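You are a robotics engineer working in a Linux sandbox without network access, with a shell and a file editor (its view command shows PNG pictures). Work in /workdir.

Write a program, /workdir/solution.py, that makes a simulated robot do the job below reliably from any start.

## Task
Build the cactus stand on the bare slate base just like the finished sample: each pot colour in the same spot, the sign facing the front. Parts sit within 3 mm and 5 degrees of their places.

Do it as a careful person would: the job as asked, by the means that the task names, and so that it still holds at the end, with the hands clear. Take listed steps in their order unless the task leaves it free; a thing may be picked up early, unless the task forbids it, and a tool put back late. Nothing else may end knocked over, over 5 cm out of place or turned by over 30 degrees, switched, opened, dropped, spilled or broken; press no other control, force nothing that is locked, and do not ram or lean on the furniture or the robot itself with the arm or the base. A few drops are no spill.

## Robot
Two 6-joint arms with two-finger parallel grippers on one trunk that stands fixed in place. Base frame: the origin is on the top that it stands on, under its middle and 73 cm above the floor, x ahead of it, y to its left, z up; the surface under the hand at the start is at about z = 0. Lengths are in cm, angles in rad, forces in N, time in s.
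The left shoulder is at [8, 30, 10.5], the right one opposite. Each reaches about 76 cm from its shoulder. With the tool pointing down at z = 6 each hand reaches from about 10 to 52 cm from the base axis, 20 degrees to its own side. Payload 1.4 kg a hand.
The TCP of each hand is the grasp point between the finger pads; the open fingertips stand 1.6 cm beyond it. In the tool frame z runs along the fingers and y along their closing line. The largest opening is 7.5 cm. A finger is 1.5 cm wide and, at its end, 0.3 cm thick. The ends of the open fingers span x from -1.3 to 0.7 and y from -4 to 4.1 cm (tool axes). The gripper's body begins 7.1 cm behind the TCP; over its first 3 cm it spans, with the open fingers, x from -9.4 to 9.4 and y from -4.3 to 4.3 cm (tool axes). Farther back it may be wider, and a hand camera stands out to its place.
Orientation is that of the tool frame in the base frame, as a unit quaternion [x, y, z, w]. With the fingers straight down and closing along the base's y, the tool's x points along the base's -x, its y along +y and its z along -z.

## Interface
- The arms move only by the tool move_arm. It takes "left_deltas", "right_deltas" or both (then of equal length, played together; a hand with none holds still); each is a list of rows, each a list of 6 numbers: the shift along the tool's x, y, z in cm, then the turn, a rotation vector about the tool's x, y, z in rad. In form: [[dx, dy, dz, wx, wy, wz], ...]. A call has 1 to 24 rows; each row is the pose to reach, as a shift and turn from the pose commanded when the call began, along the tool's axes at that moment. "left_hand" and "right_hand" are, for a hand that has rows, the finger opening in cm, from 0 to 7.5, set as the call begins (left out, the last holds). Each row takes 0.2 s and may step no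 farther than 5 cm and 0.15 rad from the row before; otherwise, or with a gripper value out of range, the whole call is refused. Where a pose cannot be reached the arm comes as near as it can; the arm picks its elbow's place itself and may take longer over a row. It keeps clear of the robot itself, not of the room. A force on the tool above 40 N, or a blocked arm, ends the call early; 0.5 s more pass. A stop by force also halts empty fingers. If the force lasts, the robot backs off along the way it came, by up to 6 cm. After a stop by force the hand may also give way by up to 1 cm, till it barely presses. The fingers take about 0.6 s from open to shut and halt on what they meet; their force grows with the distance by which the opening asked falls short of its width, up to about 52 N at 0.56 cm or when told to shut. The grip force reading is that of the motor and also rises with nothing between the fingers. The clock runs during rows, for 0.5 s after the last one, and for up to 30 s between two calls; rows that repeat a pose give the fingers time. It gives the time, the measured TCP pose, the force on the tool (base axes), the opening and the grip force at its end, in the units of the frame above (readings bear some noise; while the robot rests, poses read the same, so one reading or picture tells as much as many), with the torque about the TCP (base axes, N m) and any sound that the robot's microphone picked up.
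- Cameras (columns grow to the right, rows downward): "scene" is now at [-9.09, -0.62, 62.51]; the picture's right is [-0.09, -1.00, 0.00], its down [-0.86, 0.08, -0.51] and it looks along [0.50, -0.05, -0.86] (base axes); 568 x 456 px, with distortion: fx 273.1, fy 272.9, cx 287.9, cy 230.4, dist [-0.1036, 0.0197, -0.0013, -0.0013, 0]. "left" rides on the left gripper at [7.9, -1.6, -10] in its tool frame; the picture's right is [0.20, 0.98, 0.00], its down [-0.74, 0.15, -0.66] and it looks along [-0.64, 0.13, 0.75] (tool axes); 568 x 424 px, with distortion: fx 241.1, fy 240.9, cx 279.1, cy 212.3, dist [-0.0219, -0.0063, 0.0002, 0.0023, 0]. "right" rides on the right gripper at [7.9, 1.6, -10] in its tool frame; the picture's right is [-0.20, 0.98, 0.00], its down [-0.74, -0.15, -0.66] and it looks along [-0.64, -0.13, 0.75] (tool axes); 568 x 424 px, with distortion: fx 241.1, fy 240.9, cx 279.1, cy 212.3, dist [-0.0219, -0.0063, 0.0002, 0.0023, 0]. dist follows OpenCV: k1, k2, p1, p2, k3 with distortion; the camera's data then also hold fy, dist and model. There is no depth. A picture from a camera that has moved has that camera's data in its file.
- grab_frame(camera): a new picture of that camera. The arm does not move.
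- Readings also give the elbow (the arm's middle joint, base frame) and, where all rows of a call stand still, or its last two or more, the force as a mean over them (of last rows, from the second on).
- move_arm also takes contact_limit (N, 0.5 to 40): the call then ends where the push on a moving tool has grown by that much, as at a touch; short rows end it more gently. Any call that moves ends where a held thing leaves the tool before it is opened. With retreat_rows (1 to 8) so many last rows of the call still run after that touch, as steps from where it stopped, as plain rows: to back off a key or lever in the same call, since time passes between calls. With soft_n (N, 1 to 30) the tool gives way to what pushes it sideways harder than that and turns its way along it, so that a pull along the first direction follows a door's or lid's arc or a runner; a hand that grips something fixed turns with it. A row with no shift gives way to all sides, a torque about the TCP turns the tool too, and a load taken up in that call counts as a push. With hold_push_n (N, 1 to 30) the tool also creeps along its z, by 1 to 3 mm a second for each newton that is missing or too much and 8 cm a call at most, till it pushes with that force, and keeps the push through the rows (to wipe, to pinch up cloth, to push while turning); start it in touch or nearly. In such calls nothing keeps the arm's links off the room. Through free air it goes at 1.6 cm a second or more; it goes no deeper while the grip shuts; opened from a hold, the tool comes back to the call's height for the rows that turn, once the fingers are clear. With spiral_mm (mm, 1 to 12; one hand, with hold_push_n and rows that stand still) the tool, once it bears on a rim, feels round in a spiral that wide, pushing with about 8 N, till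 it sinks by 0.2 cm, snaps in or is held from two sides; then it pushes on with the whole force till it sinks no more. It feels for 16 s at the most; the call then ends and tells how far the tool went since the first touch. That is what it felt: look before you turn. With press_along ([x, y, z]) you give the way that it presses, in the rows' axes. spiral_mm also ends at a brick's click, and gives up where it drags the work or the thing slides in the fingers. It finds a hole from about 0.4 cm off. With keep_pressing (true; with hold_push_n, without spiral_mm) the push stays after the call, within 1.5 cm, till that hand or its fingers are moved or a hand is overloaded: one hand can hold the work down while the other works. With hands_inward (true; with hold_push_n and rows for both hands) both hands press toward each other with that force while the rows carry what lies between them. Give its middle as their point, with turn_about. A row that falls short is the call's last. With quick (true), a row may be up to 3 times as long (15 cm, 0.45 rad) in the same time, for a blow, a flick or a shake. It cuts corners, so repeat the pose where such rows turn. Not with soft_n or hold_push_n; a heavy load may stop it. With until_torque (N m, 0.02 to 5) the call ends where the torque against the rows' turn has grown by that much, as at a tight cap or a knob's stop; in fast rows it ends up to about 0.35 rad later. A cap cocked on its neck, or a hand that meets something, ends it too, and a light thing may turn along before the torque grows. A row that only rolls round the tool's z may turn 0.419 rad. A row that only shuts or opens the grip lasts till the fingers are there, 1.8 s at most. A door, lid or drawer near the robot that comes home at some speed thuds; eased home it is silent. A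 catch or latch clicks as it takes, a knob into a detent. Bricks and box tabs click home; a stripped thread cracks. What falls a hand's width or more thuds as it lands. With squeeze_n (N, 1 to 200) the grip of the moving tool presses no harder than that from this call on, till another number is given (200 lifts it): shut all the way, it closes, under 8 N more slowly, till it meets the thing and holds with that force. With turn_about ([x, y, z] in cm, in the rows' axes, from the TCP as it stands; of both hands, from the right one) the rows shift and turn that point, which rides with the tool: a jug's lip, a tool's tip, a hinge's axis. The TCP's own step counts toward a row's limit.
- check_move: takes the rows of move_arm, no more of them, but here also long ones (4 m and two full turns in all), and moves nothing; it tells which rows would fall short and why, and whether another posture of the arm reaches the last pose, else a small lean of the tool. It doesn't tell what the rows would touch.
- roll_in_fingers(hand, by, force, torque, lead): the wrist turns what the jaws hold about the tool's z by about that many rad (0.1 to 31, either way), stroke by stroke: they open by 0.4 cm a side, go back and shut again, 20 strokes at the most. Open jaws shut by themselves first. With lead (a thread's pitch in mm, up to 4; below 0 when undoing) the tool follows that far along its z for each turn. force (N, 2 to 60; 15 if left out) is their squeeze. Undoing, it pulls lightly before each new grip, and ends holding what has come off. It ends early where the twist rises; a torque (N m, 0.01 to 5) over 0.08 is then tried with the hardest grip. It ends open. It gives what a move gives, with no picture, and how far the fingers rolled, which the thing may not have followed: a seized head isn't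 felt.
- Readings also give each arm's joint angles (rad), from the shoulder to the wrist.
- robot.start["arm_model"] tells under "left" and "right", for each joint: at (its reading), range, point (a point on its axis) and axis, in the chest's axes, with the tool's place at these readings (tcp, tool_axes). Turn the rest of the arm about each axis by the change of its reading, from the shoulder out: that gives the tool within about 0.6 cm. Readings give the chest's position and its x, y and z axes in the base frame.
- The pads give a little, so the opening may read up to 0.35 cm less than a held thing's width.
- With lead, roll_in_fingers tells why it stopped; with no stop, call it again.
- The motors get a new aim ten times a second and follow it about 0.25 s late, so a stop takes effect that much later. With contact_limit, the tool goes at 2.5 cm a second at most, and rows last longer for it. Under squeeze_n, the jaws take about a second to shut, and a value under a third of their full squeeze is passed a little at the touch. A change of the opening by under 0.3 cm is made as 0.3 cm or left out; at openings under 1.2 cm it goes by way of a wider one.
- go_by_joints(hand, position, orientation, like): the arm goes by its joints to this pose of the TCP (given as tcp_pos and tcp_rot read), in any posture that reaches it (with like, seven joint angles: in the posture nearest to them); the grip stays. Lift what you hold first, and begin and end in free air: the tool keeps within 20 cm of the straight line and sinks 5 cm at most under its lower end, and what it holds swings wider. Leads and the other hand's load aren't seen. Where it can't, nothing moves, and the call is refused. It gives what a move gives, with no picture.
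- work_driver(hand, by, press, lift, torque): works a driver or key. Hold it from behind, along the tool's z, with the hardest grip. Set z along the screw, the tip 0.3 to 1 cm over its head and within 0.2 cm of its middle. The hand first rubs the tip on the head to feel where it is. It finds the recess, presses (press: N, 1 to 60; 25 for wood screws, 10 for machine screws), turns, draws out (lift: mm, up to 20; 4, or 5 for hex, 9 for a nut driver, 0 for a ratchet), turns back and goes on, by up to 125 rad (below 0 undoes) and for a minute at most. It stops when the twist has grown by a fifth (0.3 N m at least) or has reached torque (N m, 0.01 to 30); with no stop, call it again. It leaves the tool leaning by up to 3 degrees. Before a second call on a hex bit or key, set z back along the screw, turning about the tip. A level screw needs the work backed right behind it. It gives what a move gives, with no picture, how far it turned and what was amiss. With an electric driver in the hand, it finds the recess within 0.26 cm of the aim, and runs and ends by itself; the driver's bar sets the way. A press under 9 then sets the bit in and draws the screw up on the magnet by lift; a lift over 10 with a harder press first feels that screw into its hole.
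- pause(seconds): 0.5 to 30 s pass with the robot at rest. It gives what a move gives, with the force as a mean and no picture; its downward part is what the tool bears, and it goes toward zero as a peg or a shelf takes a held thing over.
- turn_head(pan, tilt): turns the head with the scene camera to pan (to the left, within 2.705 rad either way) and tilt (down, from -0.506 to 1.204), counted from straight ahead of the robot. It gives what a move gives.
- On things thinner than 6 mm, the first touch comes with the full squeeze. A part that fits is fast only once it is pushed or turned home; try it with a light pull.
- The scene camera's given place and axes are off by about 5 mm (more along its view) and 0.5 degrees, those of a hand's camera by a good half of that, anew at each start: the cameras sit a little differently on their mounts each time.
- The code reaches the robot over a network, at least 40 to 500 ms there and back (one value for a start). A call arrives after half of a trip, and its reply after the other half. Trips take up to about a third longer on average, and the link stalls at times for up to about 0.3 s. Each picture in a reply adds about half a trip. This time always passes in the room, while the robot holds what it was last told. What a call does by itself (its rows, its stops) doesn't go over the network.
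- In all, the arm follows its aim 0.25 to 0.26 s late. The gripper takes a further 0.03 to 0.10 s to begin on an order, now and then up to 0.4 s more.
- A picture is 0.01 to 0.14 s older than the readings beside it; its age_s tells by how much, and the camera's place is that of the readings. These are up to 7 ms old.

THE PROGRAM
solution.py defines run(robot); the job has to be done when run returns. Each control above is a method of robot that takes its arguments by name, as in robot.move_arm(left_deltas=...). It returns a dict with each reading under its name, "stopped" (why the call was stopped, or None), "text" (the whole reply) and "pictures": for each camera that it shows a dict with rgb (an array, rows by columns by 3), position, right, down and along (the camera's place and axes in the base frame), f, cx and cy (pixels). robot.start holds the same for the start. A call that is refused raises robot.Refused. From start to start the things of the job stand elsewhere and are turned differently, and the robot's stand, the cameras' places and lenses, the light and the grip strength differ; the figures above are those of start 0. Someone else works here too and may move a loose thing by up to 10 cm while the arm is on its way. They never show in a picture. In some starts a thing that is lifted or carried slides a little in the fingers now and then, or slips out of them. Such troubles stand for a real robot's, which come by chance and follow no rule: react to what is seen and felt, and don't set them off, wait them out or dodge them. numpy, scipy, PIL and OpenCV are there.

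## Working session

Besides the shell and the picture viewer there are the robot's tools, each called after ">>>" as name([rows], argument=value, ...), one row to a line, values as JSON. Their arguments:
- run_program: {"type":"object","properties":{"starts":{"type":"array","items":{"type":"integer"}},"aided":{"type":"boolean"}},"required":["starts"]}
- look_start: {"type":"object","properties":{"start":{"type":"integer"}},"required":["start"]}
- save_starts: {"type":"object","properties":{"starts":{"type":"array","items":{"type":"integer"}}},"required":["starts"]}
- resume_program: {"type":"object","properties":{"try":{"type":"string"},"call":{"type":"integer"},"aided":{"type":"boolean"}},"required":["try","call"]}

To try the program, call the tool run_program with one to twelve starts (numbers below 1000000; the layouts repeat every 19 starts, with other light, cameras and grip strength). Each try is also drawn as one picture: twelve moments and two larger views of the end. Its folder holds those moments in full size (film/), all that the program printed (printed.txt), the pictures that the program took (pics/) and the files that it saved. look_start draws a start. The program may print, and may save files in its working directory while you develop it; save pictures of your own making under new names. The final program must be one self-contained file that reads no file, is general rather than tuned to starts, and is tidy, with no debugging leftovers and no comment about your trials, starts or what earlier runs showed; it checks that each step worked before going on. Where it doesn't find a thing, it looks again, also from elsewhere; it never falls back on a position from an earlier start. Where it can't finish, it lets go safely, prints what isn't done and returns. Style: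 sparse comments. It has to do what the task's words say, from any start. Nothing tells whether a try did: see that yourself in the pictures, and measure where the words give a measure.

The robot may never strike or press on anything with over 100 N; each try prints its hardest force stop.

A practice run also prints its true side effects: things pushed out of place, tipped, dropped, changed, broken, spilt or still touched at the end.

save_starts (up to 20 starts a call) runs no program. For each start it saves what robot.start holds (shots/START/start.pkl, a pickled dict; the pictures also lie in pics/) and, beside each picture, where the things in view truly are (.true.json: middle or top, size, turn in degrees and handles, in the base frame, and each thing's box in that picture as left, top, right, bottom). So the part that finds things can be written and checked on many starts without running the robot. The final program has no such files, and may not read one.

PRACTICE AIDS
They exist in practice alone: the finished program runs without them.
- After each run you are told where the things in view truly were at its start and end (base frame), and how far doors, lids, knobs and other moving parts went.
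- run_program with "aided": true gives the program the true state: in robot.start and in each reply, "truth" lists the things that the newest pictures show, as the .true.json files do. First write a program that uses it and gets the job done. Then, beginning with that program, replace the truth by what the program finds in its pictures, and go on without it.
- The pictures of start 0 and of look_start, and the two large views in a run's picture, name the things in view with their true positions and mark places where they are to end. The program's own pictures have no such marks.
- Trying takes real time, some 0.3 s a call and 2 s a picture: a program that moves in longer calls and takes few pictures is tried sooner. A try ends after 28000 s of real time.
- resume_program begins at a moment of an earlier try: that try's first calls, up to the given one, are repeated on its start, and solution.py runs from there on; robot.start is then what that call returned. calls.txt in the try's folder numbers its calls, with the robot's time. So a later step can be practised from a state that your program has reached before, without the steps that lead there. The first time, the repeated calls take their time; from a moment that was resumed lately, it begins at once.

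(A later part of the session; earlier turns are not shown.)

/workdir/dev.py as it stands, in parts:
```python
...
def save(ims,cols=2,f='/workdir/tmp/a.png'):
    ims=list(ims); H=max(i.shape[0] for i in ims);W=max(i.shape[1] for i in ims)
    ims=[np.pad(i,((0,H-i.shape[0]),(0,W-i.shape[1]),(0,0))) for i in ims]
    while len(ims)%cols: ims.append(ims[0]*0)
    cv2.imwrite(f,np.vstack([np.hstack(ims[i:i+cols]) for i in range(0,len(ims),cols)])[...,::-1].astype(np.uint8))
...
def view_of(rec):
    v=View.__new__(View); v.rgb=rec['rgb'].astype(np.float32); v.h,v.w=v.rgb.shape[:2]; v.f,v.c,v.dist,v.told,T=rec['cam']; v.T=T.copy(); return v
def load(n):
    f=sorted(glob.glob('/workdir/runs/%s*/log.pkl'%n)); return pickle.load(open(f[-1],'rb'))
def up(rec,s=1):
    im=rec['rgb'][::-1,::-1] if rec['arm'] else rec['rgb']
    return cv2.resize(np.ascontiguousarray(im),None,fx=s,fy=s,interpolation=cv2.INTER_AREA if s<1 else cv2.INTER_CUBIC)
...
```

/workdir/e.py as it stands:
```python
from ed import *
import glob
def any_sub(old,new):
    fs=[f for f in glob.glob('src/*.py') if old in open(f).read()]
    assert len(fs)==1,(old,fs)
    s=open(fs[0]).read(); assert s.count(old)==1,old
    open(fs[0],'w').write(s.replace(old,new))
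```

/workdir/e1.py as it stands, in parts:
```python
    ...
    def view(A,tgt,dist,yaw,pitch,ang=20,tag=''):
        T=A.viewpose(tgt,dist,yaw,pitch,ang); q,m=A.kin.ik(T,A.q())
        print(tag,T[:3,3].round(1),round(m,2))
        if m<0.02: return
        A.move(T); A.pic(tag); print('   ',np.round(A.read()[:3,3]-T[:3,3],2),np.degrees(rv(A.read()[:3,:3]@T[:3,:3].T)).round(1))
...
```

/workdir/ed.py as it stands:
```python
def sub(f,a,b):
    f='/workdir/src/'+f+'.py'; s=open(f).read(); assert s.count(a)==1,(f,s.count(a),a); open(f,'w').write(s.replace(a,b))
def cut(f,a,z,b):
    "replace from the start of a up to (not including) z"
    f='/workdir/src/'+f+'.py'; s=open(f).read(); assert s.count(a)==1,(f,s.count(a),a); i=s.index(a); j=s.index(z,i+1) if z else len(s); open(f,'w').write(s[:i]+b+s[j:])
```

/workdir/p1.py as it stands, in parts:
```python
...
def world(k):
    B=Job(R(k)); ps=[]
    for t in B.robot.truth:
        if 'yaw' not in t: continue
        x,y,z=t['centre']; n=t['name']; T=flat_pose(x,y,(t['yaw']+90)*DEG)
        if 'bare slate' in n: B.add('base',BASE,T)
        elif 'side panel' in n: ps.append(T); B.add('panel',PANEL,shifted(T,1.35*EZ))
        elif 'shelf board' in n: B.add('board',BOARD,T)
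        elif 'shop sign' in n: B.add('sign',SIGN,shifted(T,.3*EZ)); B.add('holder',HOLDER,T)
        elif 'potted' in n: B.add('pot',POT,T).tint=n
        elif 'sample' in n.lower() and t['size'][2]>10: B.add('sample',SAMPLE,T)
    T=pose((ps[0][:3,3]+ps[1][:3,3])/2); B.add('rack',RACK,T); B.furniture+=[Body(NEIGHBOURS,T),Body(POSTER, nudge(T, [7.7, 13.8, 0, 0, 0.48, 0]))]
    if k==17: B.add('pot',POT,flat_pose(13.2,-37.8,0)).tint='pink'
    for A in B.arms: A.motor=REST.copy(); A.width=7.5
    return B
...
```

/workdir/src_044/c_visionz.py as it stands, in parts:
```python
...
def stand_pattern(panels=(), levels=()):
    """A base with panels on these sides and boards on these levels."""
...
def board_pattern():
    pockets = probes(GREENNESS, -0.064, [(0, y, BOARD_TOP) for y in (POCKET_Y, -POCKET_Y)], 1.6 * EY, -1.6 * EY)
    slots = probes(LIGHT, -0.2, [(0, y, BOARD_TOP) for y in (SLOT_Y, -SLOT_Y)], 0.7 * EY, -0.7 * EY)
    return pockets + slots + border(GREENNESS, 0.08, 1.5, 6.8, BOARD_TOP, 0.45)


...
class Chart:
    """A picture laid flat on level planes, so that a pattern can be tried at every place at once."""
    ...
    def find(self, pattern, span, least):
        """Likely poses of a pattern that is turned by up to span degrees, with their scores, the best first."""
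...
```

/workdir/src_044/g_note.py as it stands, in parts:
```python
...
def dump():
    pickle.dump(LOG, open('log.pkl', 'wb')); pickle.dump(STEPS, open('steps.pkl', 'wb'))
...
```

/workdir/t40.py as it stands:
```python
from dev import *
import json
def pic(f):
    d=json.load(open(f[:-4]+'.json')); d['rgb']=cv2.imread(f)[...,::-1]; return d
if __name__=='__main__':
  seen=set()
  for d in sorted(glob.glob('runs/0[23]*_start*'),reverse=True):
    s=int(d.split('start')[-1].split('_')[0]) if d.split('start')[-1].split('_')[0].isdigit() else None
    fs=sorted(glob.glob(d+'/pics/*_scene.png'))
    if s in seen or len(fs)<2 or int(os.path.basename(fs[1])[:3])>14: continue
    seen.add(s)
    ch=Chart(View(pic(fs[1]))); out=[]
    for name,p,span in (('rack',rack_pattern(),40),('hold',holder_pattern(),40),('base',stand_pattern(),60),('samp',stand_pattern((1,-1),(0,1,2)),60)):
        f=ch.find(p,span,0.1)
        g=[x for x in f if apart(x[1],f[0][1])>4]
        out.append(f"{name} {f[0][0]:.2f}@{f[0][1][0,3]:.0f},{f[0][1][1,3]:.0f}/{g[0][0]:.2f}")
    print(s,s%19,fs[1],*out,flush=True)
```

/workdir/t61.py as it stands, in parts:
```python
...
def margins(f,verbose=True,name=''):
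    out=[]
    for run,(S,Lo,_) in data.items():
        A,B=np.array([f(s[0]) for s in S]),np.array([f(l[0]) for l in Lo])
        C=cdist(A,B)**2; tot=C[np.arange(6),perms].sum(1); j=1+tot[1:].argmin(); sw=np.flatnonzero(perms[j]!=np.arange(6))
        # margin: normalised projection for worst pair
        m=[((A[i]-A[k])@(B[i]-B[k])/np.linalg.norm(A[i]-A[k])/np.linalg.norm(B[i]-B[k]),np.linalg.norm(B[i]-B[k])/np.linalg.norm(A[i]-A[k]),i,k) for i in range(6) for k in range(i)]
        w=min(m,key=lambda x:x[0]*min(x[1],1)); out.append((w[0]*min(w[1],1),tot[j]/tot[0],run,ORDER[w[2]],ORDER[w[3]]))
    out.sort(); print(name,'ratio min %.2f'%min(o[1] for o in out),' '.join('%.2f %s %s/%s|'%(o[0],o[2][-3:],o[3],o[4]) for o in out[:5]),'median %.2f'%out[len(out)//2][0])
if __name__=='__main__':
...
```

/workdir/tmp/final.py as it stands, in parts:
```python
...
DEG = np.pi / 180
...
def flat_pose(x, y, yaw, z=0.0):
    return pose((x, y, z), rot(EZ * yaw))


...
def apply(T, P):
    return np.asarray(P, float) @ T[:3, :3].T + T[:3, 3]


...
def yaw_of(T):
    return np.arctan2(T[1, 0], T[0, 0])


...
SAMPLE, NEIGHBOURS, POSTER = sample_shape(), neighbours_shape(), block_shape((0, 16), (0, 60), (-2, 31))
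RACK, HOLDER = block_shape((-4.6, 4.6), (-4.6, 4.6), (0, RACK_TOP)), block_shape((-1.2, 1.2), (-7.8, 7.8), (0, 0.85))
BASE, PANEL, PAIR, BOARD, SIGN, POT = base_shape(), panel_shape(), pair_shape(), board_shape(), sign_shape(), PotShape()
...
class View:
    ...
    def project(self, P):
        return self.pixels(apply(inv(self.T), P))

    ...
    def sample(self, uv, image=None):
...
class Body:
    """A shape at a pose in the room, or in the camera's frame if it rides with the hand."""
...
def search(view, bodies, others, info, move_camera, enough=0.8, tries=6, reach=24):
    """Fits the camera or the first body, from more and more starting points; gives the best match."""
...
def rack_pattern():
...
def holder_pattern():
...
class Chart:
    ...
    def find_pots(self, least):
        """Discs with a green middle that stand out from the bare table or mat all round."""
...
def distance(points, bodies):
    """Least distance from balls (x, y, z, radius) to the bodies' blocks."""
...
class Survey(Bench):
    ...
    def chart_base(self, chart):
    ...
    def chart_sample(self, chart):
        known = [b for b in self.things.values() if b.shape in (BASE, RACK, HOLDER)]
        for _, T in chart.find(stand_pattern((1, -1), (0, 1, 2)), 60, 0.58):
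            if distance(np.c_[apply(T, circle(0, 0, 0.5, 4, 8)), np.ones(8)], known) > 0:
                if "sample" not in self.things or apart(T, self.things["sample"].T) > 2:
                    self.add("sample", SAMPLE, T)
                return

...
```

```bash
cd /workdir && cat src/c_visionz.py; cat > t72.py <<'EOF'
from dev import *
L=load('045_start220')
ims=[]
for i in (0,1,2,4,5,6):
    v=view_of(L[i]); ch=Chart(v)
    print(i,[(round(s,2),T[:2,3].round(1),round(yaw_of(T)/DEG)) for s,T in ch.find(stand_pattern([],[]),60,0.3)[:3]])
    print('   boards',[(round(s,2),T[:2,3].round(1).tolist()) for s,T in ch.find(board_pattern(),90,0.3)[:5]])
    if i<2: ims.append(up(L[i],1.5))
save(ims,2)
EOF
python t72.py
```

```text
# ---------------------------------------------------------------- finding things on the table

def probes(hue, contrast, points, *ways, signed=True):
    """Pairs of places, the first of which has that much more of a hue than the second."""
    return [(hue, contrast, signed, np.array(p, float), np.add(p, way)) for p in points for way in ways]


def border(hue, contrast, x, y, z, width, signed=True):
    out = []
    for s in (1, -1):
        across, along = np.linspace(0.7 - y, y - 0.7, int(y / 1.2) + 1), np.linspace(0.7 - x, x - 0.7, int(x / 1.5) + 2)
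        out += probes(hue, contrast, [(s * (x - width), v, z) for v in across], (2 * s * width, 0, 0), signed=signed)
        out += probes(hue, contrast, [(u, s * (y - width), z) for u in along], (0, 2 * s * width, 0), signed=signed)
    return out


def stand_pattern(panels=(), levels=()):
    """A base with panels on these sides and boards on these levels."""
    out = 2 * probes(WARMTH, 0.25, [(-5.67, y, BASE_TOP) for y in (-3, -1.5, 0, 1.5, 3)], 1.1 * EX)
    slots = [(x, s * SLOT_Y, BASE_TOP) for x in (-2.3, -0.4, 1.6, 3.5) for s in (1, -1) if s not in panels]
    out += probes(LIGHT, -0.3, slots, 0.9 * EY, -0.9 * EY)
    out += [p for p in border(WARMTH, 0.25, 6.3, 7.5, BASE_TOP, 0.9, False) if not levels or p[3][0] < -3]
    for k, s in itertools.product(levels, (1, -1)):
        x, z = STEP_X[k] + SLOT_X, STEP_Z[k] + BASE_TOP + BOARD_TOP
        out += probes(MINT, 0.15, [(x + u, s * 6.4, z) for u in (-1, 1)], s * EY)
        out += probes(MINT, 0.15, [(x - 1, s * y, z) for y in (0.5, 4.4)], -2.2 * EX)
        out += probes(MINT, 0.1, [(x + 1, s * 4.4, z)], EX)
    return out


def board_pattern():
    pockets = probes(GREENNESS, -0.064, [(0, y, BOARD_TOP) for y in (POCKET_Y, -POCKET_Y)], 1.6 * EY, -1.6 * EY)
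    slots = probes(LIGHT, -0.2, [(0, y, BOARD_TOP) for y in (SLOT_Y, -SLOT_Y)], 0.7 * EY, -0.7 * EY)
    return pockets + slots + border(GREENNESS, 0.08, 1.5, 6.8, BOARD_TOP, 0.45)


def rack_pattern():
    out = probes(REDNESS, 0.2, [(3.8, y, RACK_TOP) for y in (-1.2, 0, 1.2)], 1.4 * EX)
    out += probes(REDNESS, 0.2, [(-3.8, y, RACK_TOP) for y in (-3.7, -1.2, 0, 1.2, 3.7)], (-1.8, 0, -RACK_TOP))
    for s in (1, -1):
        out += probes(REDNESS, 0.2, [(x, s * 3.9, RACK_TOP) for x in (-3, -1, 1, 3)], 1.4 * s * EY)
        for x, z in zip(STEP_X[:2], np.array(STEP_Z) + RACK_TOP):
            out += probes(STRAW, 0.15, [(x, s * RACK_Y, z + 0.4), (x - 1.5, s * RACK_Y, z - 0.8)], -2 * s * EY)
    return out


def holder_pattern():
    out = probes(REDNESS, 0.25, [(-0.9, y, 0.85) for y in np.linspace(-7, 7, 8)], -1.4 * EX)
    out += probes(REDNESS, 0.1, [(-0.9, y, 0.85) for y in np.linspace(-4, 4, 6)], (0.7, 0, 1.1))
    for s in (1, -1):
        out += probes(REDNESS, 0.25, [(x, s * 7.3, 0.85) for x in (-0.6, 0, 0.6)], s * EY)
        out += probes(REDNESS, 0.25, [(0, s * y, 3.0) for y in (3, 6)], 1.2 * EX)
    return out + probes(LIGHT, -0.2, [(-0.2, 0, 1.7)], 3.7 * EY, -3.7 * EY)


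class Chart:
    """A picture laid flat on level planes, so that a pattern can be tried at every place at once."""
    CELL, EDGE = 0.25, 44

    def __init__(self, view, x=(3, 66), y=(-50, 40)):
        self.view, self.log = view, np.log(cv2.GaussianBlur(view.rgb, (0, 0), 0.5) + 12)
        axes = [np.arange(a / self.CELL - self.EDGE, b / self.CELL + self.EDGE) * self.CELL for a, b in (x, y)]
        self.grid, self.levels = np.stack(np.meshgrid(*axes, [0.0], indexing="ij"), -1)[:, :, 0], {}

    def level(self, z, hue=None):
        if (z, hue) not in self.levels:
            if hue is None:
                uv = self.view.project(self.grid + z * EZ)
                self.levels[z, hue] = self.view.sample(uv, self.log) * self.view.inside(uv, 0)[..., None]
            else:
                self.levels[z, hue] = self.level(z) @ np.float32(hue)
        return self.levels[z, hue]

    def at(self, p, hue=None):
        i, j = np.round(p[:2] / self.CELL).astype(int) + self.EDGE
        level = self.level(round(p[2], 1), hue)
        return level[i:i + len(level) - 2 * self.EDGE, j:j + level.shape[1] - 2 * self.EDGE]

    def peaks(self, score, yaw, apart, least):
        score = cv2.GaussianBlur(score, (0, 0), 0.7)
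        top = np.argwhere((score == ndimage.maximum_filter(score, int(2 * apart / self.CELL))) & (score > least))
        found = [(score[i, j], flat_pose(*self.grid[i + self.EDGE, j + self.EDGE, :2], yaw[i, j])) for i, j in top]
        return sorted(found, key=lambda f: -f[0])

    def find(self, pattern, span, least):
        """Likely poses of a pattern that is turned by up to span degrees, with their scores, the best first."""
        yaws, scores = np.arange(-span, span + 1, 3) * DEG, []
        for yaw in yaws:
            R, score = rot(EZ * yaw), 0
            for hue, contrast, signed, p, q in pattern:
                d = (self.at(R @ p, hue) - self.at(R @ q, hue)) * np.float32(1 / contrast)
                score = score + np.tanh(d if signed else np.abs(d))
            scores.append(score / len(pattern))
        return self.peaks(np.max(scores, 0), yaws[np.argmax(scores, 0)], 1.5, least)

    def find_pots(self, least):
        """Discs with a green middle that stand out from the bare table or mat all round."""
        def differ(a, b):
            hues = np.float32([LIGHT, WARMTH, GREENNESS]).T * np.float32([0.6, 0.7, 2])
            return np.sort(np.linalg.norm((a - b) @ hues, axis=-1), 0)

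        rim, near, far = (np.array([self.at(p) for p in circle(0, 0, z, r, 12)])
                          for z, r in ((1.8, 0.75), (1.5, 1.8), (1.5, 2.8)))
        plant = (self.at(2.2 * EZ) + self.at(2.6 * EZ)) / 2
        green = np.tanh(np.sort((plant - rim) @ np.float32(GREENNESS), 0)[3] / 0.1)
        edged = np.tanh(differ(rim, near)[2] / 0.25)
        tinted = np.tanh(np.abs(near @ np.float32(WARMTH)).mean(0) / 0.3)
        busy = np.tanh(differ(near, far)[:8].mean(0) / 0.1)
        score = (green + edged + 1.2 * tinted - 0.8 * busy) / 3
        return self.peaks(score, np.zeros_like(score), 1.6, least)


def pot_tint(view, pot):
    """The colour of a pot's collar, scaled so that sun, shade and the table's reflection change it by about 1."""
    eye = inv(pot.in_camera(view))[:3, 3]
    P = [(np.cos(a), np.sin(a), z) for a in np.arctan2(eye[1], eye[0]) + np.linspace(-0.68, 0.68, 7)
         for z in (1.45, 1.55, 1.65, 1.78)]
    colour = view.sample(view.project(apply(pot.in_room(view), P)))
    total = colour.sum(1, keepdims=True) + 100
    hue = colour / total @ np.array([(-10, -4, 14), (40, -33, -7), (39, -78, 39)]).T
    return np.median(hue + np.log(total) * [6.6, 0, 0], 0)
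0 [(np.float32(0.68), array([ 32. , -11.2]), 3), (np.float32(0.49), array([ 46.8, -37.8]), -27), (np.float32(0.47), array([ 51.5, -39.5]), 24)]
   boards [(np.float32(0.61), [35.2, 9.2]), (np.float32(0.53), [51.8, -41.0]), (np.float32(0.53), [42.5, -8.0]), (np.float32(0.47), [46.2, -38.8]), (np.float32(0.45), [31.8, 37.2])]
1 [(np.float32(0.66), array([ 31.8, -11.2]), 3), (np.float32(0.48), array([25.5, 25.5]), 0), (np.float32(0.48), array([ 46.5, -37.5]), -24)]
   boards [(np.float32(0.63), [35.2, 9.2]), (np.float32(0.52), [42.2, -8.0]), (np.float32(0.5), [46.5, -37.0]), (np.float32(0.5), [51.5, -40.8]), (np.float32(0.47), [31.5, 37.2])]
2 [(np.float32(0.66), array([ 32.2, -11.2]), 6), (np.float32(0.52), array([ 46.8, -38. ]), -24), (np.float32(0.49), array([ 61.5, -45. ]), -21)]
   boards [(np.float32(0.53), [52.2, -41.5]), (np.float32(0.52), [35.5, 9.2]), (np.float32(0.49), [42.8, -8.2]), (np.float32(0.48), [60.2, -45.5]), (np.float32(0.47), [13.0, -3.2])]
4 [(np.float32(0.68), array([ 32. , -11.2]), 6), (np.float32(0.5), array([ 46.8, -37.5]), -24), (np.float32(0.48), array([ 61. , -44.5]), -27)]
   boards [(np.float32(0.56), [35.5, 9.2]), (np.float32(0.52), [52.0, -41.0]), (np.float32(0.51), [42.5, -8.0]), (np.float32(0.47), [46.2, -38.8]), (np.float32(0.46), [59.5, -44.8])]
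5 [(np.float32(0.66), array([ 32. , -11.2]), 3), (np.float32(0.48), array([25.5, 25.5]), 3), (np.float32(0.47), array([ 46.8, -37.5]), -21)]
   boards [(np.float32(0.59), [35.2, 9.2]), (np.float32(0.54), [42.2, -8.0]), (np.float32(0.52), [46.0, -38.5]), (np.float32(0.5), [51.5, -40.8]), (np.float32(0.47), [31.5, 37.2])]
6 [(np.float32(0.69), array([ 32.2, -11.2]), 3), (np.float32(0.49), array([ 61.2, -44.8]), -27), (np.float32(0.49), array([ 46.8, -38. ]), -24)]
   boards [(np.float32(0.62), [35.5, 9.2]), (np.float32(0.51), [52.2, -41.5]), (np.float32(0.51), [60.2, -45.5]), (np.float32(0.5), [46.8, -37.5]), (np.float32(0.5), [42.8, -8.0])]
```

View /workdir/tmp/a.png

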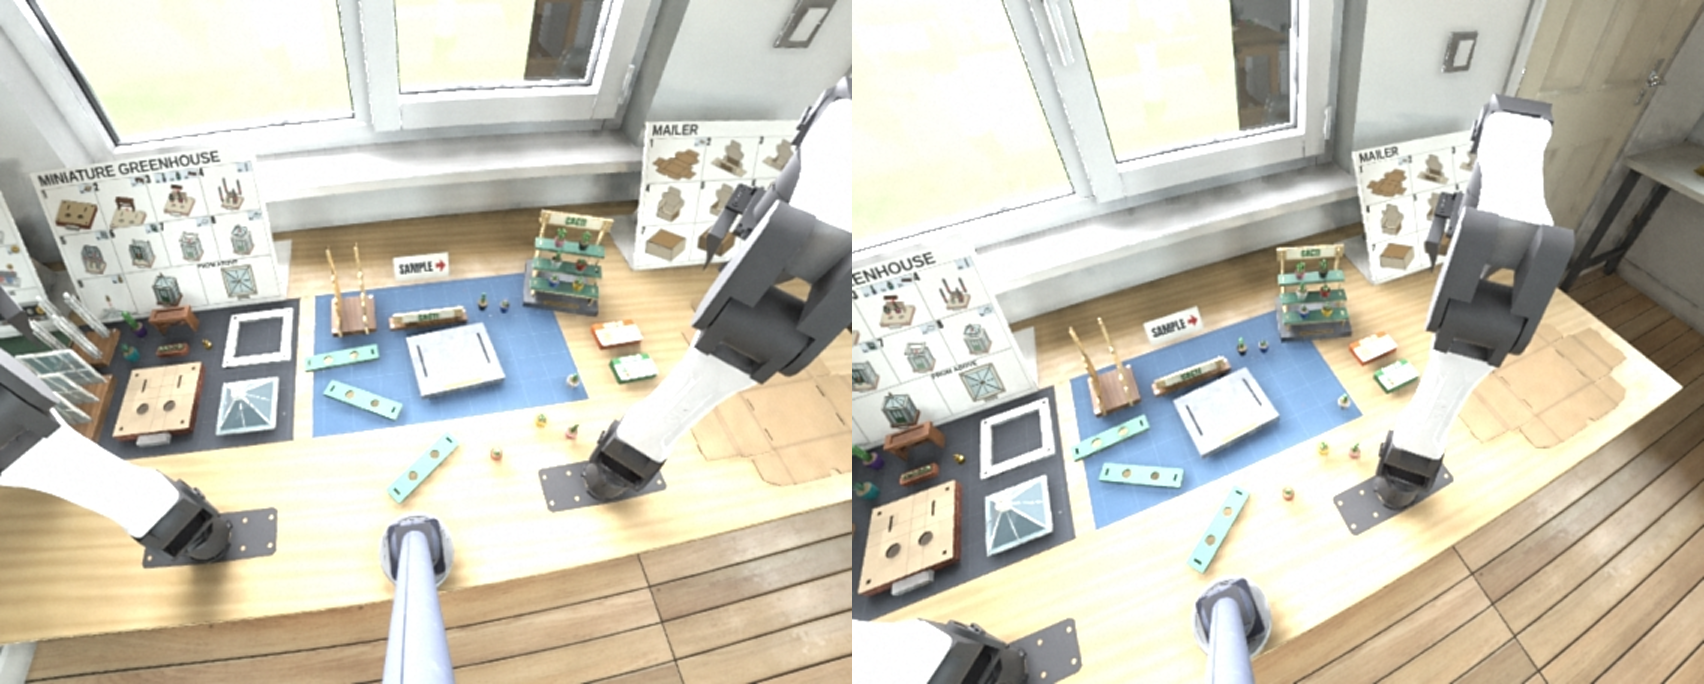

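```bash
cd /workdir && sed -n 1,60p src/c_vision.py; ls t4*.py; cat t47.py 2>/dev/null | head -60; nproc
```

```text
# ---------------------------------------------------------------- fitting shapes to pictures

LIGHT, WARMTH, GREENNESS, REDNESS = (0.3, 0.4, 0.3), (1, 0, -1), (-0.5, 1, -0.5), (1, -1, 0)
MINT, STRAW = (-0.8, 1, -0.2), (0.15, 1, -0.8)


class View:
    def __init__(self, pic):
        self.rgb = np.ascontiguousarray(pic["rgb"][..., :3]).astype(np.float32)
        self.h, self.w = self.rgb.shape[:2]
        self.f = np.array([pic["f"], pic.get("fy", pic["f"])], float)
        self.c = np.array([pic["cx"], pic["cy"]], float)
        self.dist = np.array(pic.get("dist", np.zeros(5)), float)
        self.told = pose(pic["position"], frame(pic["right"], pic["down"], pic["along"]))
        self.T = self.told.copy()

    def pixels(self, Q):
        """Pixels of points in the camera's frame; far off the picture if they are behind it."""
        z = np.maximum(Q[..., 2], 1e-3)
        x, y = Q[..., 0] / z, Q[..., 1] / z
        k1, k2, p1, p2, k3 = self.dist
        r = np.minimum(x * x + y * y, 3.0)
        g = 1 + r * (k1 + r * (k2 + r * k3))
        u = x * g + 2 * p1 * x * y + p2 * (r + 2 * x * x)
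        v = y * g + 2 * p2 * x * y + p1 * (r + 2 * y * y)
        uv = np.stack([u, v], -1) * self.f + self.c
        return np.where((Q[..., 2:] > 0.5) & (r[..., None] < 3.0), uv, -1e4)

    def project(self, P):
        return self.pixels(apply(inv(self.T), P))

    def inside(self, uv, edge=3):
        return (uv[..., 0] > edge) & (uv[..., 0] < self.w - 1 - edge) & \
               (uv[..., 1] > edge) & (uv[..., 1] < self.h - 1 - edge)

    def sample(self, uv, image=None):
        image = self.rgb if image is None else image
        m = np.asarray(uv, np.float32).reshape(-1, 2)
        n = len(m)
        m = np.pad(m, ((0, -n % 512 or 512), (0, 0))).reshape(-1, 512, 2)
        out = cv2.remap(image, m, None, cv2.INTER_LINEAR, borderMode=cv2.BORDER_REPLICATE)
        return out.reshape((-1,) + image.shape[2:])[:n].reshape(np.shape(uv)[:-1] + image.shape[2:])


class Body:
    """A shape at a pose in the room, or in the camera's frame if it rides with the hand."""
    covered = 0  # how far from its middle it has another colour than its own

    def __init__(self, shape, T, info=None, rides=False, name=""):
        self.shape, self.T, self.info, self.rides, self.name = shape, T, info, rides, name
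        self.seen = self.shown = self.missed = 0
        self.tint, self.studied = None, False

    def in_camera(self, view):
        return self.T if self.rides else inv(view.T) @ self.T

    def in_room(self, view):
        return view.T @ self.T if self.rides else self.T
t4.py
t40.py
t41.py
t42.py
t43.py
t44.py
t45.py
t46.py
t47.py
t48.py
t49.py
from t41 import *
def truth(k,name):
    return [t['centre'][:2] for t in json.load(open(f'shots/{k}/pics/000_scene.true.json'))['things'] if name in t['name']]
def pat(hue,c,slots=0,ph=None):
    out=probes(ph or hue,-0.8*c,[(0,y,BOARD_TOP) for y in (POCKET_Y,-POCKET_Y)],1.6*EY,-1.6*EY)+border(hue,c,1.5,6.8,BOARD_TOP,0.45)
    if slots: out+=probes(LIGHT,-slots,[(0,y,BOARD_TOP) for y in (SLOT_Y,-SLOT_Y)],0.7*EY,-0.7*EY)
    return out
V={'old':pat(GREENNESS,.15),'g08':pat(GREENNESS,.08),'g1s':pat(GREENNESS,.1,.25),'g08s':pat(GREENNESS,.08,.2),'g06s':pat(GREENNESS,.06,.2),'g1sm':pat(GREENNESS,.1,.25,MINT)}
R={k:[] for k in V}
for s,fs in scenes():
    ch=Chart(View(pic(fs[0]))); E=np.array(truth(s%19,'shelf board'))
    if len(E)<3: print(s,len(E)); continue
    r=ch.find(rack_pattern(),40,.1); S=ch.find(stand_pattern((1,-1),(0,1,2)),60,.1); B=ch.find(stand_pattern(),60,.1)[0][1]; H=ch.find(holder_pattern(),40,.6)[0][1]
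    known=[Body(RACK,r[0][1]),Body(NEIGHBOURS,r[0][1]),Body(BASE,B),Body(HOLDER,H),Body(SAMPLE,S[0][1])]
    ok=lambda T: distance(np.r_[T[:3,3],.8][None],known)>0
    for k,p in V.items():
        bb=[]
        for x in ch.find(p,90,.2):
            if ok(x[1]) and all(distance(np.r_[x[1][:3,3],.8][None],[Body(BOARD,y[1])])>0 for y in bb): bb.append(x)
        d=cdist([x[1][:2,3] for x in bb],E)
        t=min(max([x[0] for x,dd in zip(bb,d) if dd[j]<2.5],default=0) for j in range(3)); g=[x for x,dd in zip(bb,d) if dd.min()>=2.5][0]
        R[k].append((s,t,g[0],*g[1][:2,3]))
for k,r in R.items():
    r=np.array(r); print(k,len(r),'true',np.sort(r[:,1])[:6],np.median(r[:,1]).round(2),'false',np.percentile(r[:,2],[50,95,100]),'margin',np.percentile(r[:,1]-r[:,2],[0,5,50]),r[r[:,2].argmax()])
2
```

```bash
cd /workdir && cat t41.py | head -30; cat > t73.py <<'EOF'
# cache head views (first survey picture) of all dev runs
from dev import *
out={}
for d in sorted(glob.glob('runs/0*_start*')):
    n=int(d[5:8]); s=int(d.split('start')[1])
    if n<28 or s in out or not os.path.exists(d+'/log.pkl'): continue
    try: L=pickle.load(open(d+'/log.pkl','rb'))
    except Exception as e: print(d,e); continue
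    r=L[0]
    if 'rgb' in r and not r.get('arm') and 'cam' in r: out[s]={k:r[k] for k in ('rgb','cam')}
pickle.dump(out,open('tmp/heads.pkl','wb')); print(len(out))
for s,r in out.items():
    v=view_of(r); g=np.stack(np.meshgrid(np.arange(10,50,.5),np.arange(-30,15,.5),[0.]),-1).reshape(-1,3)
    c=v.sample(v.project(g)); print(s,int(np.median(c)),round(float((c.max(1)>250).mean()),2),end=' | ')
EOF
python t73.py
```

```text
from t40 import *
def scenes():
    seen=set()
    for d in sorted(glob.glob('runs/0[234]*_start*'),reverse=True):
        s=d.split('start')[-1]
        fs=sorted(glob.glob(d+'/pics/*_scene.png'))
        if not s.isdigit() or s in seen or len(fs)<2 or int(os.path.basename(fs[1])[:3])>14: continue
        seen.add(s); yield int(s),fs[1:]
if __name__=='__main__':
  ims=[]
  for s,fs in scenes():
    if s not in (142,157,102,125,140,163,136,139): continue
    v=View(pic(fs[0])); ch=Chart(v); H=ch.find(holder_pattern(),40,.6)[0][1]
    f=[x for x in ch.find(rack_pattern(),40,0.1) if apart(x[1],nudge(H,[2.7,14.7,0,0,0,0]))<3]
    sc,T=f[0]; print(s,round(sc,2),gap(H,T))
    vals=[]
    for hue,c,sg,p,q in rack_pattern():
        a,b=v.sample(v.project(apply(T,[p,q])),ch.log)@np.array(hue); vals.append(np.tanh((a-b)/c))
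    print(np.round(vals,1))
    u=v.project(T[:3,3]).astype(int); im=v.rgb[u[1]-65:u[1]+30,u[0]-40:u[0]+40]
    im=cv2.resize(im,None,fx=5,fy=5,interpolation=cv2.INTER_CUBIC).clip(0,255).astype(np.uint8)
    for hue,c,sg,p,q in rack_pattern():
        for w,col in zip(v.project(apply(T,[p,q])),((255,0,0),(0,255,0))):
            cv2.circle(im,tuple(((w-u+[40,65]+.5)*5).astype(int)),1,col,-1)
    ims.append(im)
  save(ims,4)
62
134 151 0.0 | 137 117 0.0 | 138 144 0.0 | 142 123 0.0 | 143 80 0.0 | 145 131 0.07 | 149 114 0.0 | 151 137 0.04 | 152 127 0.0 | 157 126 0.0 | 163 96 0.0 | 169 134 0.01 | 171 129 0.0 | 179 131 0.0 | 180 131 0.0 | 182 169 0.18 | 183 121 0.0 | 184 187 0.25 | 185 115 0.0 | 186 126 0.0 | 187 145 0.03 | 188 131 0.01 | 189 102 0.0 | 190 91 0.0 | 191 168 0.16 | 192 142 0.0 | 193 122 0.0 | 194 156 0.02 | 195 106 0.0 | 196 101 0.0 | 197 150 0.03 | 198 131 0.0 | 199 138 0.0 | 200 131 0.0 | 201 142 0.0 | 202 138 0.1 | 203 128 0.0 | 204 155 0.0 | 205 110 0.0 | 206 124 0.0 | 207 139 0.0 | 208 135 0.03 | 209 108 0.0 | 210 144 0.08 | 211 110 0.0 | 212 127 0.0 | 213 103 0.0 | 214 119 0.0 | 215 133 0.0 | 217 124 0.01 | 216 125 0.0 | 218 144 0.17 | 219 126 0.0 | 220 213 0.44 | 221 129 0.0 | 222 155 0.2 | 223 143 0.0 | 224 131 0.01 | 225 120 0.0 | 226 118 0.0 | 227 113 0.0 | 228 154 0.03 | 
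```

```bash
cd /workdir && cat > t74.py <<'EOF'
from dev import *
import json
from multiprocessing import Pool
H=pickle.load(open('tmp/heads.pkl','rb'))
def truth(k,name):
    return np.array([t['centre'][:2] for t in json.load(open(f'shots/{k%19}/pics/000_scene.true.json'))['things'] if name in t['name']]).reshape(-1,2)
def split(found,E,tol=2.5):
    if not len(E): return np.nan,np.nan
    d=cdist([x[1][:2,3] for x in found],E) if found else np.zeros((0,len(E)))
    t=min(max([x[0] for x,dd in zip(found,d) if dd[j]<tol],default=0) for j in range(len(E)))
    return t,max([x[0] for x,dd in zip(found,d) if dd.min()>=tol+2],default=0)
def one(a):
    s,gain=a
    v=view_of(H[s])
    if gain!=1: v.rgb=np.clip(v.rgb*gain,0,255).astype(np.float32)
    ch=Chart(v); sign=truth(s,'shop sign'); out=[s]
    r=ch.find(rack_pattern(),40,.2); b=ch.find(stand_pattern(),60,.2); h=ch.find(holder_pattern(),40,.2); S=ch.find(stand_pattern((1,-1),(0,1,2)),60,.2)
    out+=split(b,truth(s,'slate base')); out+=split(r,sign+[3.3,14.5]); out+=split(h,sign)
    B=truth(s,'slate base'); S=[x for x in S if np.linalg.norm(x[1][:2,3]-B[0])>6]
    Sx=[x for x in S if 40<x[1][0,3]<62 and -48<x[1][1,3]<-18][:1]; E=np.array([x[1][:2,3] for x in Sx]); out+=split(S,E)
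    known=[Body(RACK,flat_pose(*(sign[0]+[3.3,14.5]),0)),Body(NEIGHBOURS,flat_pose(*(sign[0]+[3.3,14.5]),0)),Body(BASE,flat_pose(*B[0],0)),Body(HOLDER,flat_pose(*sign[0],0))]+[Body(SAMPLE,x[1]) for x in Sx]
    ok=lambda T: distance(np.r_[T[:3,3],.8][None],known)>0
    bb=[]
    for x in ch.find(board_pattern(),90,.2):
        if ok(x[1]) and all(distance(np.r_[x[1][:3,3],.8][None],[Body(BOARD,y[1])])>0 for y in bb): bb.append(x)
    out+=split(bb,truth(s,'shelf board'))
    known+=[Body(BOARD,x[1]) for x in bb[:3]]
    out+=split([x for x in ch.find_pots(.1) if ok(x[1])],truth(s,'potted cactus'),2)
    return out
if __name__=='__main__':
    gain=float(sys.argv[1]); keys=list(H) if len(sys.argv)<3 else list(map(int,sys.argv[2:]))
    with Pool(2) as p: R=np.array(p.map(one,[(s,gain) for s in keys]))
    for j,(n,th) in enumerate((('base',.68),('rack',.62),('holder',.62),('sample',.58),('boards',.56),('pots',.45))):
        t,f=R[:,1+2*j],R[:,2+2*j]; o=np.argsort(t)[:5]; o2=np.argsort(-np.nan_to_num(f))[:3]
        print(n,th,'median %.2f'%np.nanmedian(t),'low',[(int(R[i,0]),round(float(t[i]),2),round(float(f[i]),2)) for i in o],'false med %.2f'%np.nanmedian(f),[(int(R[i,0]),round(float(f[i]),2)) for i in o2],'min margin %.2f'%np.nanmin(t-f))
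EOF
time python t74.py 1
```

```text
base 0.68 median 0.83 low [(220, 0.68, 0.49), (182, 0.76, 0.54), (192, 0.76, 0.55), (210, 0.77, 0.51), (223, 0.77, 0.56)] false med 0.56 [(214, 0.63), (200, 0.6), (222, 0.6)] min margin 0.19
rack 0.62 median 0.82 low [(210, 0.7, 0.48), (184, 0.73, 0.48), (223, 0.74, 0.48), (228, 0.74, 0.44), (227, 0.74, 0.52)] false med 0.49 [(216, 0.55), (151, 0.55), (202, 0.55)] min margin 0.22
holder 0.62 median 0.83 low [(216, 0.76, 0.44), (220, 0.77, 0.43), (227, 0.78, 0.44), (182, 0.78, 0.46), (194, 0.79, 0.4)] false med 0.45 [(222, 0.5), (213, 0.5), (179, 0.49)] min margin 0.32
sample 0.58 median 0.77 low [(210, 0.66, 0.42), (209, 0.66, 0.54), (134, 0.67, 0.42), (223, 0.68, 0.45), (228, 0.7, 0.49)] false med 0.47 [(209, 0.54), (138, 0.51), (195, 0.51)] min margin 0.12
boards 0.56 median 0.80 low [(220, 0.39, 0.45), (184, 0.58, 0.45), (203, 0.61, 0.44), (222, 0.63, 0.47), (216, 0.67, 0.46)] false med 0.48 [(205, 0.59), (183, 0.59), (145, 0.58)] min margin -0.05
pots 0.45 median 0.63 low [(182, 0.0, 0.48), (163, 0.0, 0.58), (220, 0.35, 0.45), (184, 0.53, 0.53), (145, 0.55, 0.61)] false med 0.54 [(206, 0.73), (149, 0.72), (225, 0.71)] min margin -0.58
real	1m25.949s
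user	2m36.226s
sys	0m5.769s
```

```bash
cd /workdir && cat > t75.py <<'EOF'
from t74 import *
for s in (220,184):
  v=view_of(H[s]); ch=Chart(v)
  E=truth(s,'shelf board'); f=ch.find(board_pattern(),90,.2)
  ims=[]
  for e in E:
    sc,T=max([x for x in f if np.linalg.norm(x[1][:2,3]-e)<2.5],key=lambda x:x[0])
    print(s,e,round(sc,2),T[:2,3],round(yaw_of(T)/DEG),'board',v.sample(v.project(apply(T,[(0,0,.8),(0,4.2,.8)]))).round().tolist(),'table',v.sample(v.project(apply(T,[(2.3,0,.8),(-2.3,0,.8)]))).round().tolist())
    print(np.round([np.tanh((np.diff(v.sample(v.project(apply(T,[q,p])),ch.log)@np.array(hue))[0])/c) for hue,c,sg,p,q in board_pattern()],1))
EOF
python t75.py; grep -n "survey" runs/045_start220/log.txt | sed -n 7,30p | cut -c1-20,150-520
```

```text
220 [25.7  6.2] 0.39 [26.  6.] -30 board [[222.0, 255.0, 254.0], [215.0, 255.0, 255.0]] table [[157.0, 199.0, 233.0], [132.0, 167.0, 209.0]]
[ 0.3  0.  -0.1 -0.4  0.9  0.9  0.9  0.9  0.3 -0.   0.  -0.   0.1  0.5  0.6  0.7  0.5  0.6  0.7  0.8  0.8  0.8  0.8  0.1  0.3  0.4]
220 [35.   9.6] 0.61 [35.25  9.25] 3 board [[215.0, 255.0, 255.0], [212.0, 254.0, 254.0]] table [[131.0, 169.0, 192.0], [130.0, 165.0, 205.0]]
[0.6 0.7 0.3 0.7 0.6 0.6 0.8 0.7 0.6 0.2 0.1 0.3 0.4 0.8 0.7 0.7 0.8 0.9 0.9 0.8 0.9 0.8 0.7 0.8 0.8 0.8]
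220 [12.7 -2.7] 0.42 [12.75 -3.25] 36 board [[218.0, 254.0, 255.0], [212.0, 255.0, 255.0]] table [[254.0, 253.0, 250.0], [255.0, 239.0, 193.0]]
[ 0.3  0.2 -0.  -0.2  1.   1.   0.7  0.7  0.9  0.6  0.6  0.7  0.6  0.7  0.4  0.3  0.4 -0.   0.3  0.4  0.5  0.5  0.6  0.6  0.7  0.7]
184 [59.2  5.5] 0.58 [57.75  5.  ] 24 board [[129.0, 141.0, 117.0], [157.0, 190.0, 175.0]] table [[149.0, 143.0, 116.0], [206.0, 185.0, 154.0]]
[0.7 0.8 0.8 0.9 0.8 0.9 0.5 0.2 0.4 0.5 0.2 0.4 0.5 0.4 0.6 0.7 0.6 0.7 0.8 0.9 0.8 0.6 0.2 0.6 0.6 0.6]
184 [10.4  1.8] 0.85 [9.75 1.25] -12 board [[171.0, 231.0, 206.0], [168.0, 226.0, 200.0]] table [[253.0, 238.0, 190.0], [211.0, 187.0, 147.0]]
[1.  1.  0.9 1.  1.  1.  1.  1.  0.8 0.8 0.8 0.9 0.9 0.9 0.9 0.8 0.8 0.8 0.9 0.9 0.9 0.9 0.9 0.9 0.9 0.9]
184 [31.1  5.9] 0.72 [30.25  5.25] -24 board [[197.0, 248.0, 228.0], [190.0, 240.0, 219.0]] table [[129.0, 162.0, 192.0], [113.0, 143.0, 173.0]]
[0.9 0.9 0.9 0.9 0.8 0.9 1.  0.9 0.7 0.8 0.8 0.7 0.6 0.7 0.8 0.7 0.7 0.8 0.8 0.8 0.9 0.9 0.8 0.8 0.8 0.8]
36:30 survey  things2, -19), ('base', 32.2, -11.3, 5), ('pot 2', 44.3, -19.6, 0), ('pot 3', 23.9, -31.1, 0), ('pot 4', 43.0, -23.9, 0), ('pot 5', 14.7, -27.7, 0), ('board 7', 35.2, 9.2, 3)]
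37:31 survey  things2, -19), ('base', 32.2, -11.3, 5), ('pot 2', 44.3, -19.6, 0), ('pot 3', 23.9, -31.1, 0), ('pot 4', 43.0, -23.9, 0), ('pot 5', 14.7, -27.7, 0), ('board 7', 35.2, 9.2, 3)]
38:32 survey  things2, -19), ('base', 32.2, -11.3, 5), ('pot 2', 44.3, -19.6, 0), ('pot 3', 23.9, -31.1, 0), ('pot 4', 43.0, -23.9, 0), ('pot 5', 14.7, -27.7, 0), ('board 7', 35.2, 9.2, 3)]
39:33 survey  things2, -19), ('base', 32.2, -11.3, 5), ('pot 2', 44.3, -19.6, 0), ('pot 3', 23.9, -31.1, 0), ('pot 4', 43.0, -23.9, 0), ('pot 5', 14.7, -27.7, 0), ('board 7', 35.2, 9.2, 3)]
40:34 survey  things2, -19), ('base', 32.2, -11.3, 5), ('pot 2', 44.3, -19.6, 0), ('pot 3', 23.9, -31.1, 0), ('pot 4', 43.0, -23.9, 0), ('pot 5', 14.7, -27.7, 0), ('board 7', 35.2, 9.2, 3), ('board 8', 13.5, -3.5, 39), ('pot 9', 13.5, -15.0, 0), ('pot 10', 18.0, -23.2, 0)]
119:113 survey  thin4, 5), ('pot 2', 44.3, -19.6, 0), ('pot 3', 23.9, -31.1, 0), ('pot 4', 43.0, -23.9, 0), ('pot 5', 14.7, -27.7, 0), ('pot 9', 13.2, -14.5, 0), ('pot 10', 17.8, -23.1, 0), ('panel 11', 32.5, -5.6, 5), ('panel 12', 33.6, -17.1, 5)]
120:114 survey  thin4, 5), ('pot 2', 44.3, -19.6, 0), ('pot 3', 23.9, -31.1, 0), ('pot 4', 43.0, -23.9, 0), ('pot 5', 14.7, -27.7, 0), ('panel 11', 32.5, -5.6, 5), ('panel 12', 33.6, -17.1, 5)]
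121:115 survey  thin4, 5), ('pot 2', 44.3, -19.6, 0), ('pot 3', 23.9, -31.1, 0), ('pot 4', 43.0, -23.9, 0), ('pot 5', 14.7, -27.7, 0), ('panel 11', 32.5, -5.6, 5), ('panel 12', 33.6, -17.1, 5)]
122:116 survey  thin4, 5), ('pot 2', 44.3, -19.6, 0), ('pot 3', 23.9, -31.1, 0), ('pot 4', 43.0, -23.9, 0), ('pot 5', 14.7, -27.7, 0), ('panel 11', 32.5, -5.6, 5), ('panel 12', 33.6, -17.1, 5)]
123:117 survey  thin4, 5), ('pot 2', 44.3, -19.6, 0), ('pot 3', 23.9, -31.1, 0), ('pot 4', 43.0, -23.9, 0), ('pot 5', 14.7, -27.7, 0), ('panel 11', 32.5, -5.6, 5), ('panel 12', 33.6, -17.1, 5), ('board 13', 13.5, -3.2, 39), ('pot 14', 13.5, -14.8, 0), ('pot 15', 18.0, -23.2, 0), ('pot 16', 16.5, -10.5, 0)]
124:118 survey  thin, 6), ('pot 2', 44.3, -19.6, 0), ('pot 3', 23.9, -31.1, 0), ('pot 4', 43.0, -23.9, 0), ('pot 5', 14.7, -27.7, 0), ('panel 11', 44.0, -2.2, 6), ('panel 12', 45.2, -13.7, 6), ('board 13', 13.5, -3.2, 39), ('pot 14', 13.5, -14.8, 0), ('pot 15', 18.0, -23.2, 0), ('pot 16', 16.5, -10.5, 0)]
125:119 survey  thin3, 12), ('pot 2', 44.3, -19.6, 0), ('pot 3', 23.9, -31.1, 0), ('pot 4', 43.0, -23.9, 0), ('pot 5', 14.7, -27.7, 0), ('panel 11', 31.7, -6.5, 12), ('panel 12', 34.0, -17.8, 12), ('pot 15', 18.0, -23.2, 0), ('pot 16', 16.5, -10.5, 0), ('board 13', 13.5, -3.2, 39), ('board 17', 26.5, 6.0, -27), ('pot 14', 13.5, -14.8, 0), ('pot 18', 27.0, -34.2, 0)]
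126:120 survey  thin2, 12), ('pot 2', 44.3, -19.6, 0), ('pot 3', 23.9, -31.1, 0), ('pot 4', 43.0, -23.9, 0), ('pot 5', 14.7, -27.7, 0), ('panel 11', 31.4, -4.5, 12), ('panel 12', 33.8, -15.8, 12), ('pot 15', 18.0, -23.2, 0), ('pot 16', 16.5, -10.5, 0), ('board 13', 13.5, -3.2, 39), ('pot 14', 13.5, -14.8, 0), ('pot 18', 27.0, -34.2, 0), ('board 19', 35.5, 9.2, 3), ('board 17', 26.5, 6.0, 
```

```bash
cd /workdir && cat > t76.py <<'EOF'
import re,sys
for l in open(sys.argv[1]):
    if ' survey ' in l:
        n=l.split()[0]; th=eval(l.split('things=')[1]); print(n,[t for t in th if t[0].split()[0] in ('base','board')], len([t for t in th if t[0].startswith('pot')]))
    elif re.search('TROUBLE|plan |placed',l) or len(sys.argv)>2 and int(sys.argv[2])<=int(l.split()[0])<=int(sys.argv[3]): print(l.rstrip()[:170])
EOF
python t76.py runs/045_start220/log.txt 110 135 | sed -n 8,60p
cat > t77.py <<'EOF'
from dev import *
L=load('045_start220')
save([up(L[i],1) for i in range(116,122) if 'rgb' in L[i]],3)
EOF
python t77.py
```

```text
Traceback (most recent call last):
  File "/workdir/t76.py", line 5, in <module>
    elif re.search('TROUBLE|plan |placed',l) or len(sys.argv)>2 and int(sys.argv[2])<=int(l.split()[0])<=int(sys.argv[3]): print(l.rstrip()[:170])
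                                                                                      ~~~^^^^^^^^^^^^^^
ValueError: invalid literal for int() with base 10: '[35.41,-0.91,-1.58],'
```

View /workdir/tmp/a.png

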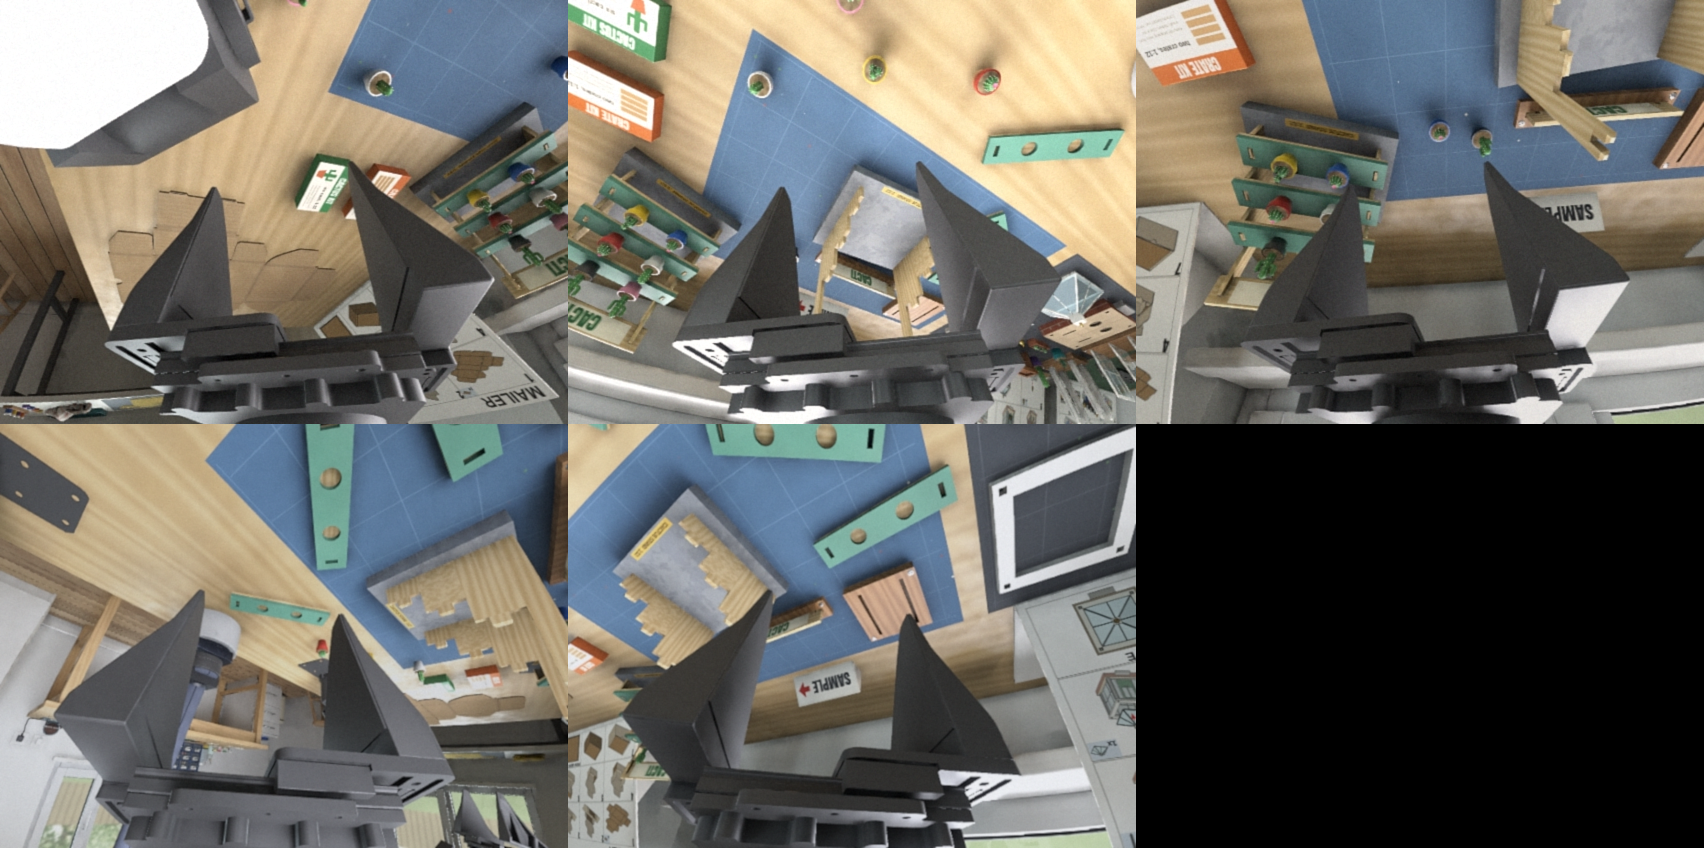

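```bash
cd /workdir && cat > ed2.py <<'EOF'
from e import *
any_sub('''        self.view, self.log = view, np.log(cv2.GaussianBlur(view.rgb, (0, 0), 0.5) + 12)
''','''        unclipped = view.rgb + np.maximum(view.rgb - 215, 0) ** 2 / 32
        self.view, self.log = view, np.log(cv2.GaussianBlur(unclipped, (0, 0), 0.5) + 12)
''')
any_sub('''            self.chart_base(chart)
            self.chart_sample(chart)
''','''            for name, locate in (("base", self.chart_base), ("sample", self.chart_sample)):
                if not hiders or name not in self.things:
                    locate(chart)
''')
EOF
python ed2.py; time python t74.py 1
```

```text
base 0.68 median 0.83 low [(192, 0.77, 0.55), (220, 0.77, 0.53), (182, 0.77, 0.58), (223, 0.78, 0.57), (152, 0.78, 0.58)] false med 0.56 [(214, 0.63), (200, 0.6), (222, 0.6)] min margin 0.19
rack 0.62 median 0.82 low [(210, 0.7, 0.48), (184, 0.73, 0.48), (223, 0.74, 0.49), (228, 0.74, 0.47), (227, 0.74, 0.52)] false med 0.50 [(216, 0.55), (208, 0.55), (151, 0.55)] min margin 0.22
holder 0.62 median 0.83 low [(216, 0.76, 0.44), (227, 0.78, 0.44), (182, 0.78, 0.51), (220, 0.79, 0.42), (194, 0.79, 0.46)] false med 0.46 [(145, 0.51), (222, 0.51), (182, 0.51)] min margin 0.28
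sample 0.58 median 0.77 low [(210, 0.66, 0.43), (209, 0.66, 0.54), (134, 0.67, 0.42), (223, 0.68, 0.46), (228, 0.7, 0.51)] false med 0.48 [(209, 0.54), (138, 0.53), (222, 0.52)] min margin 0.12
boards 0.56 median 0.81 low [(184, 0.59, 0.55), (203, 0.61, 0.44), (222, 0.63, 0.47), (216, 0.67, 0.46), (228, 0.72, 0.42)] false med 0.48 [(205, 0.59), (183, 0.59), (145, 0.58)] min margin 0.03
pots 0.45 median 0.63 low [(182, 0.0, 0.48), (163, 0.0, 0.58), (220, 0.38, 0.49), (184, 0.54, 0.53), (203, 0.55, 0.53)] false med 0.54 [(206, 0.73), (149, 0.72), (225, 0.71)] min margin -0.58
real	1m27.059s
user	2m33.004s
sys	0m5.713s
```

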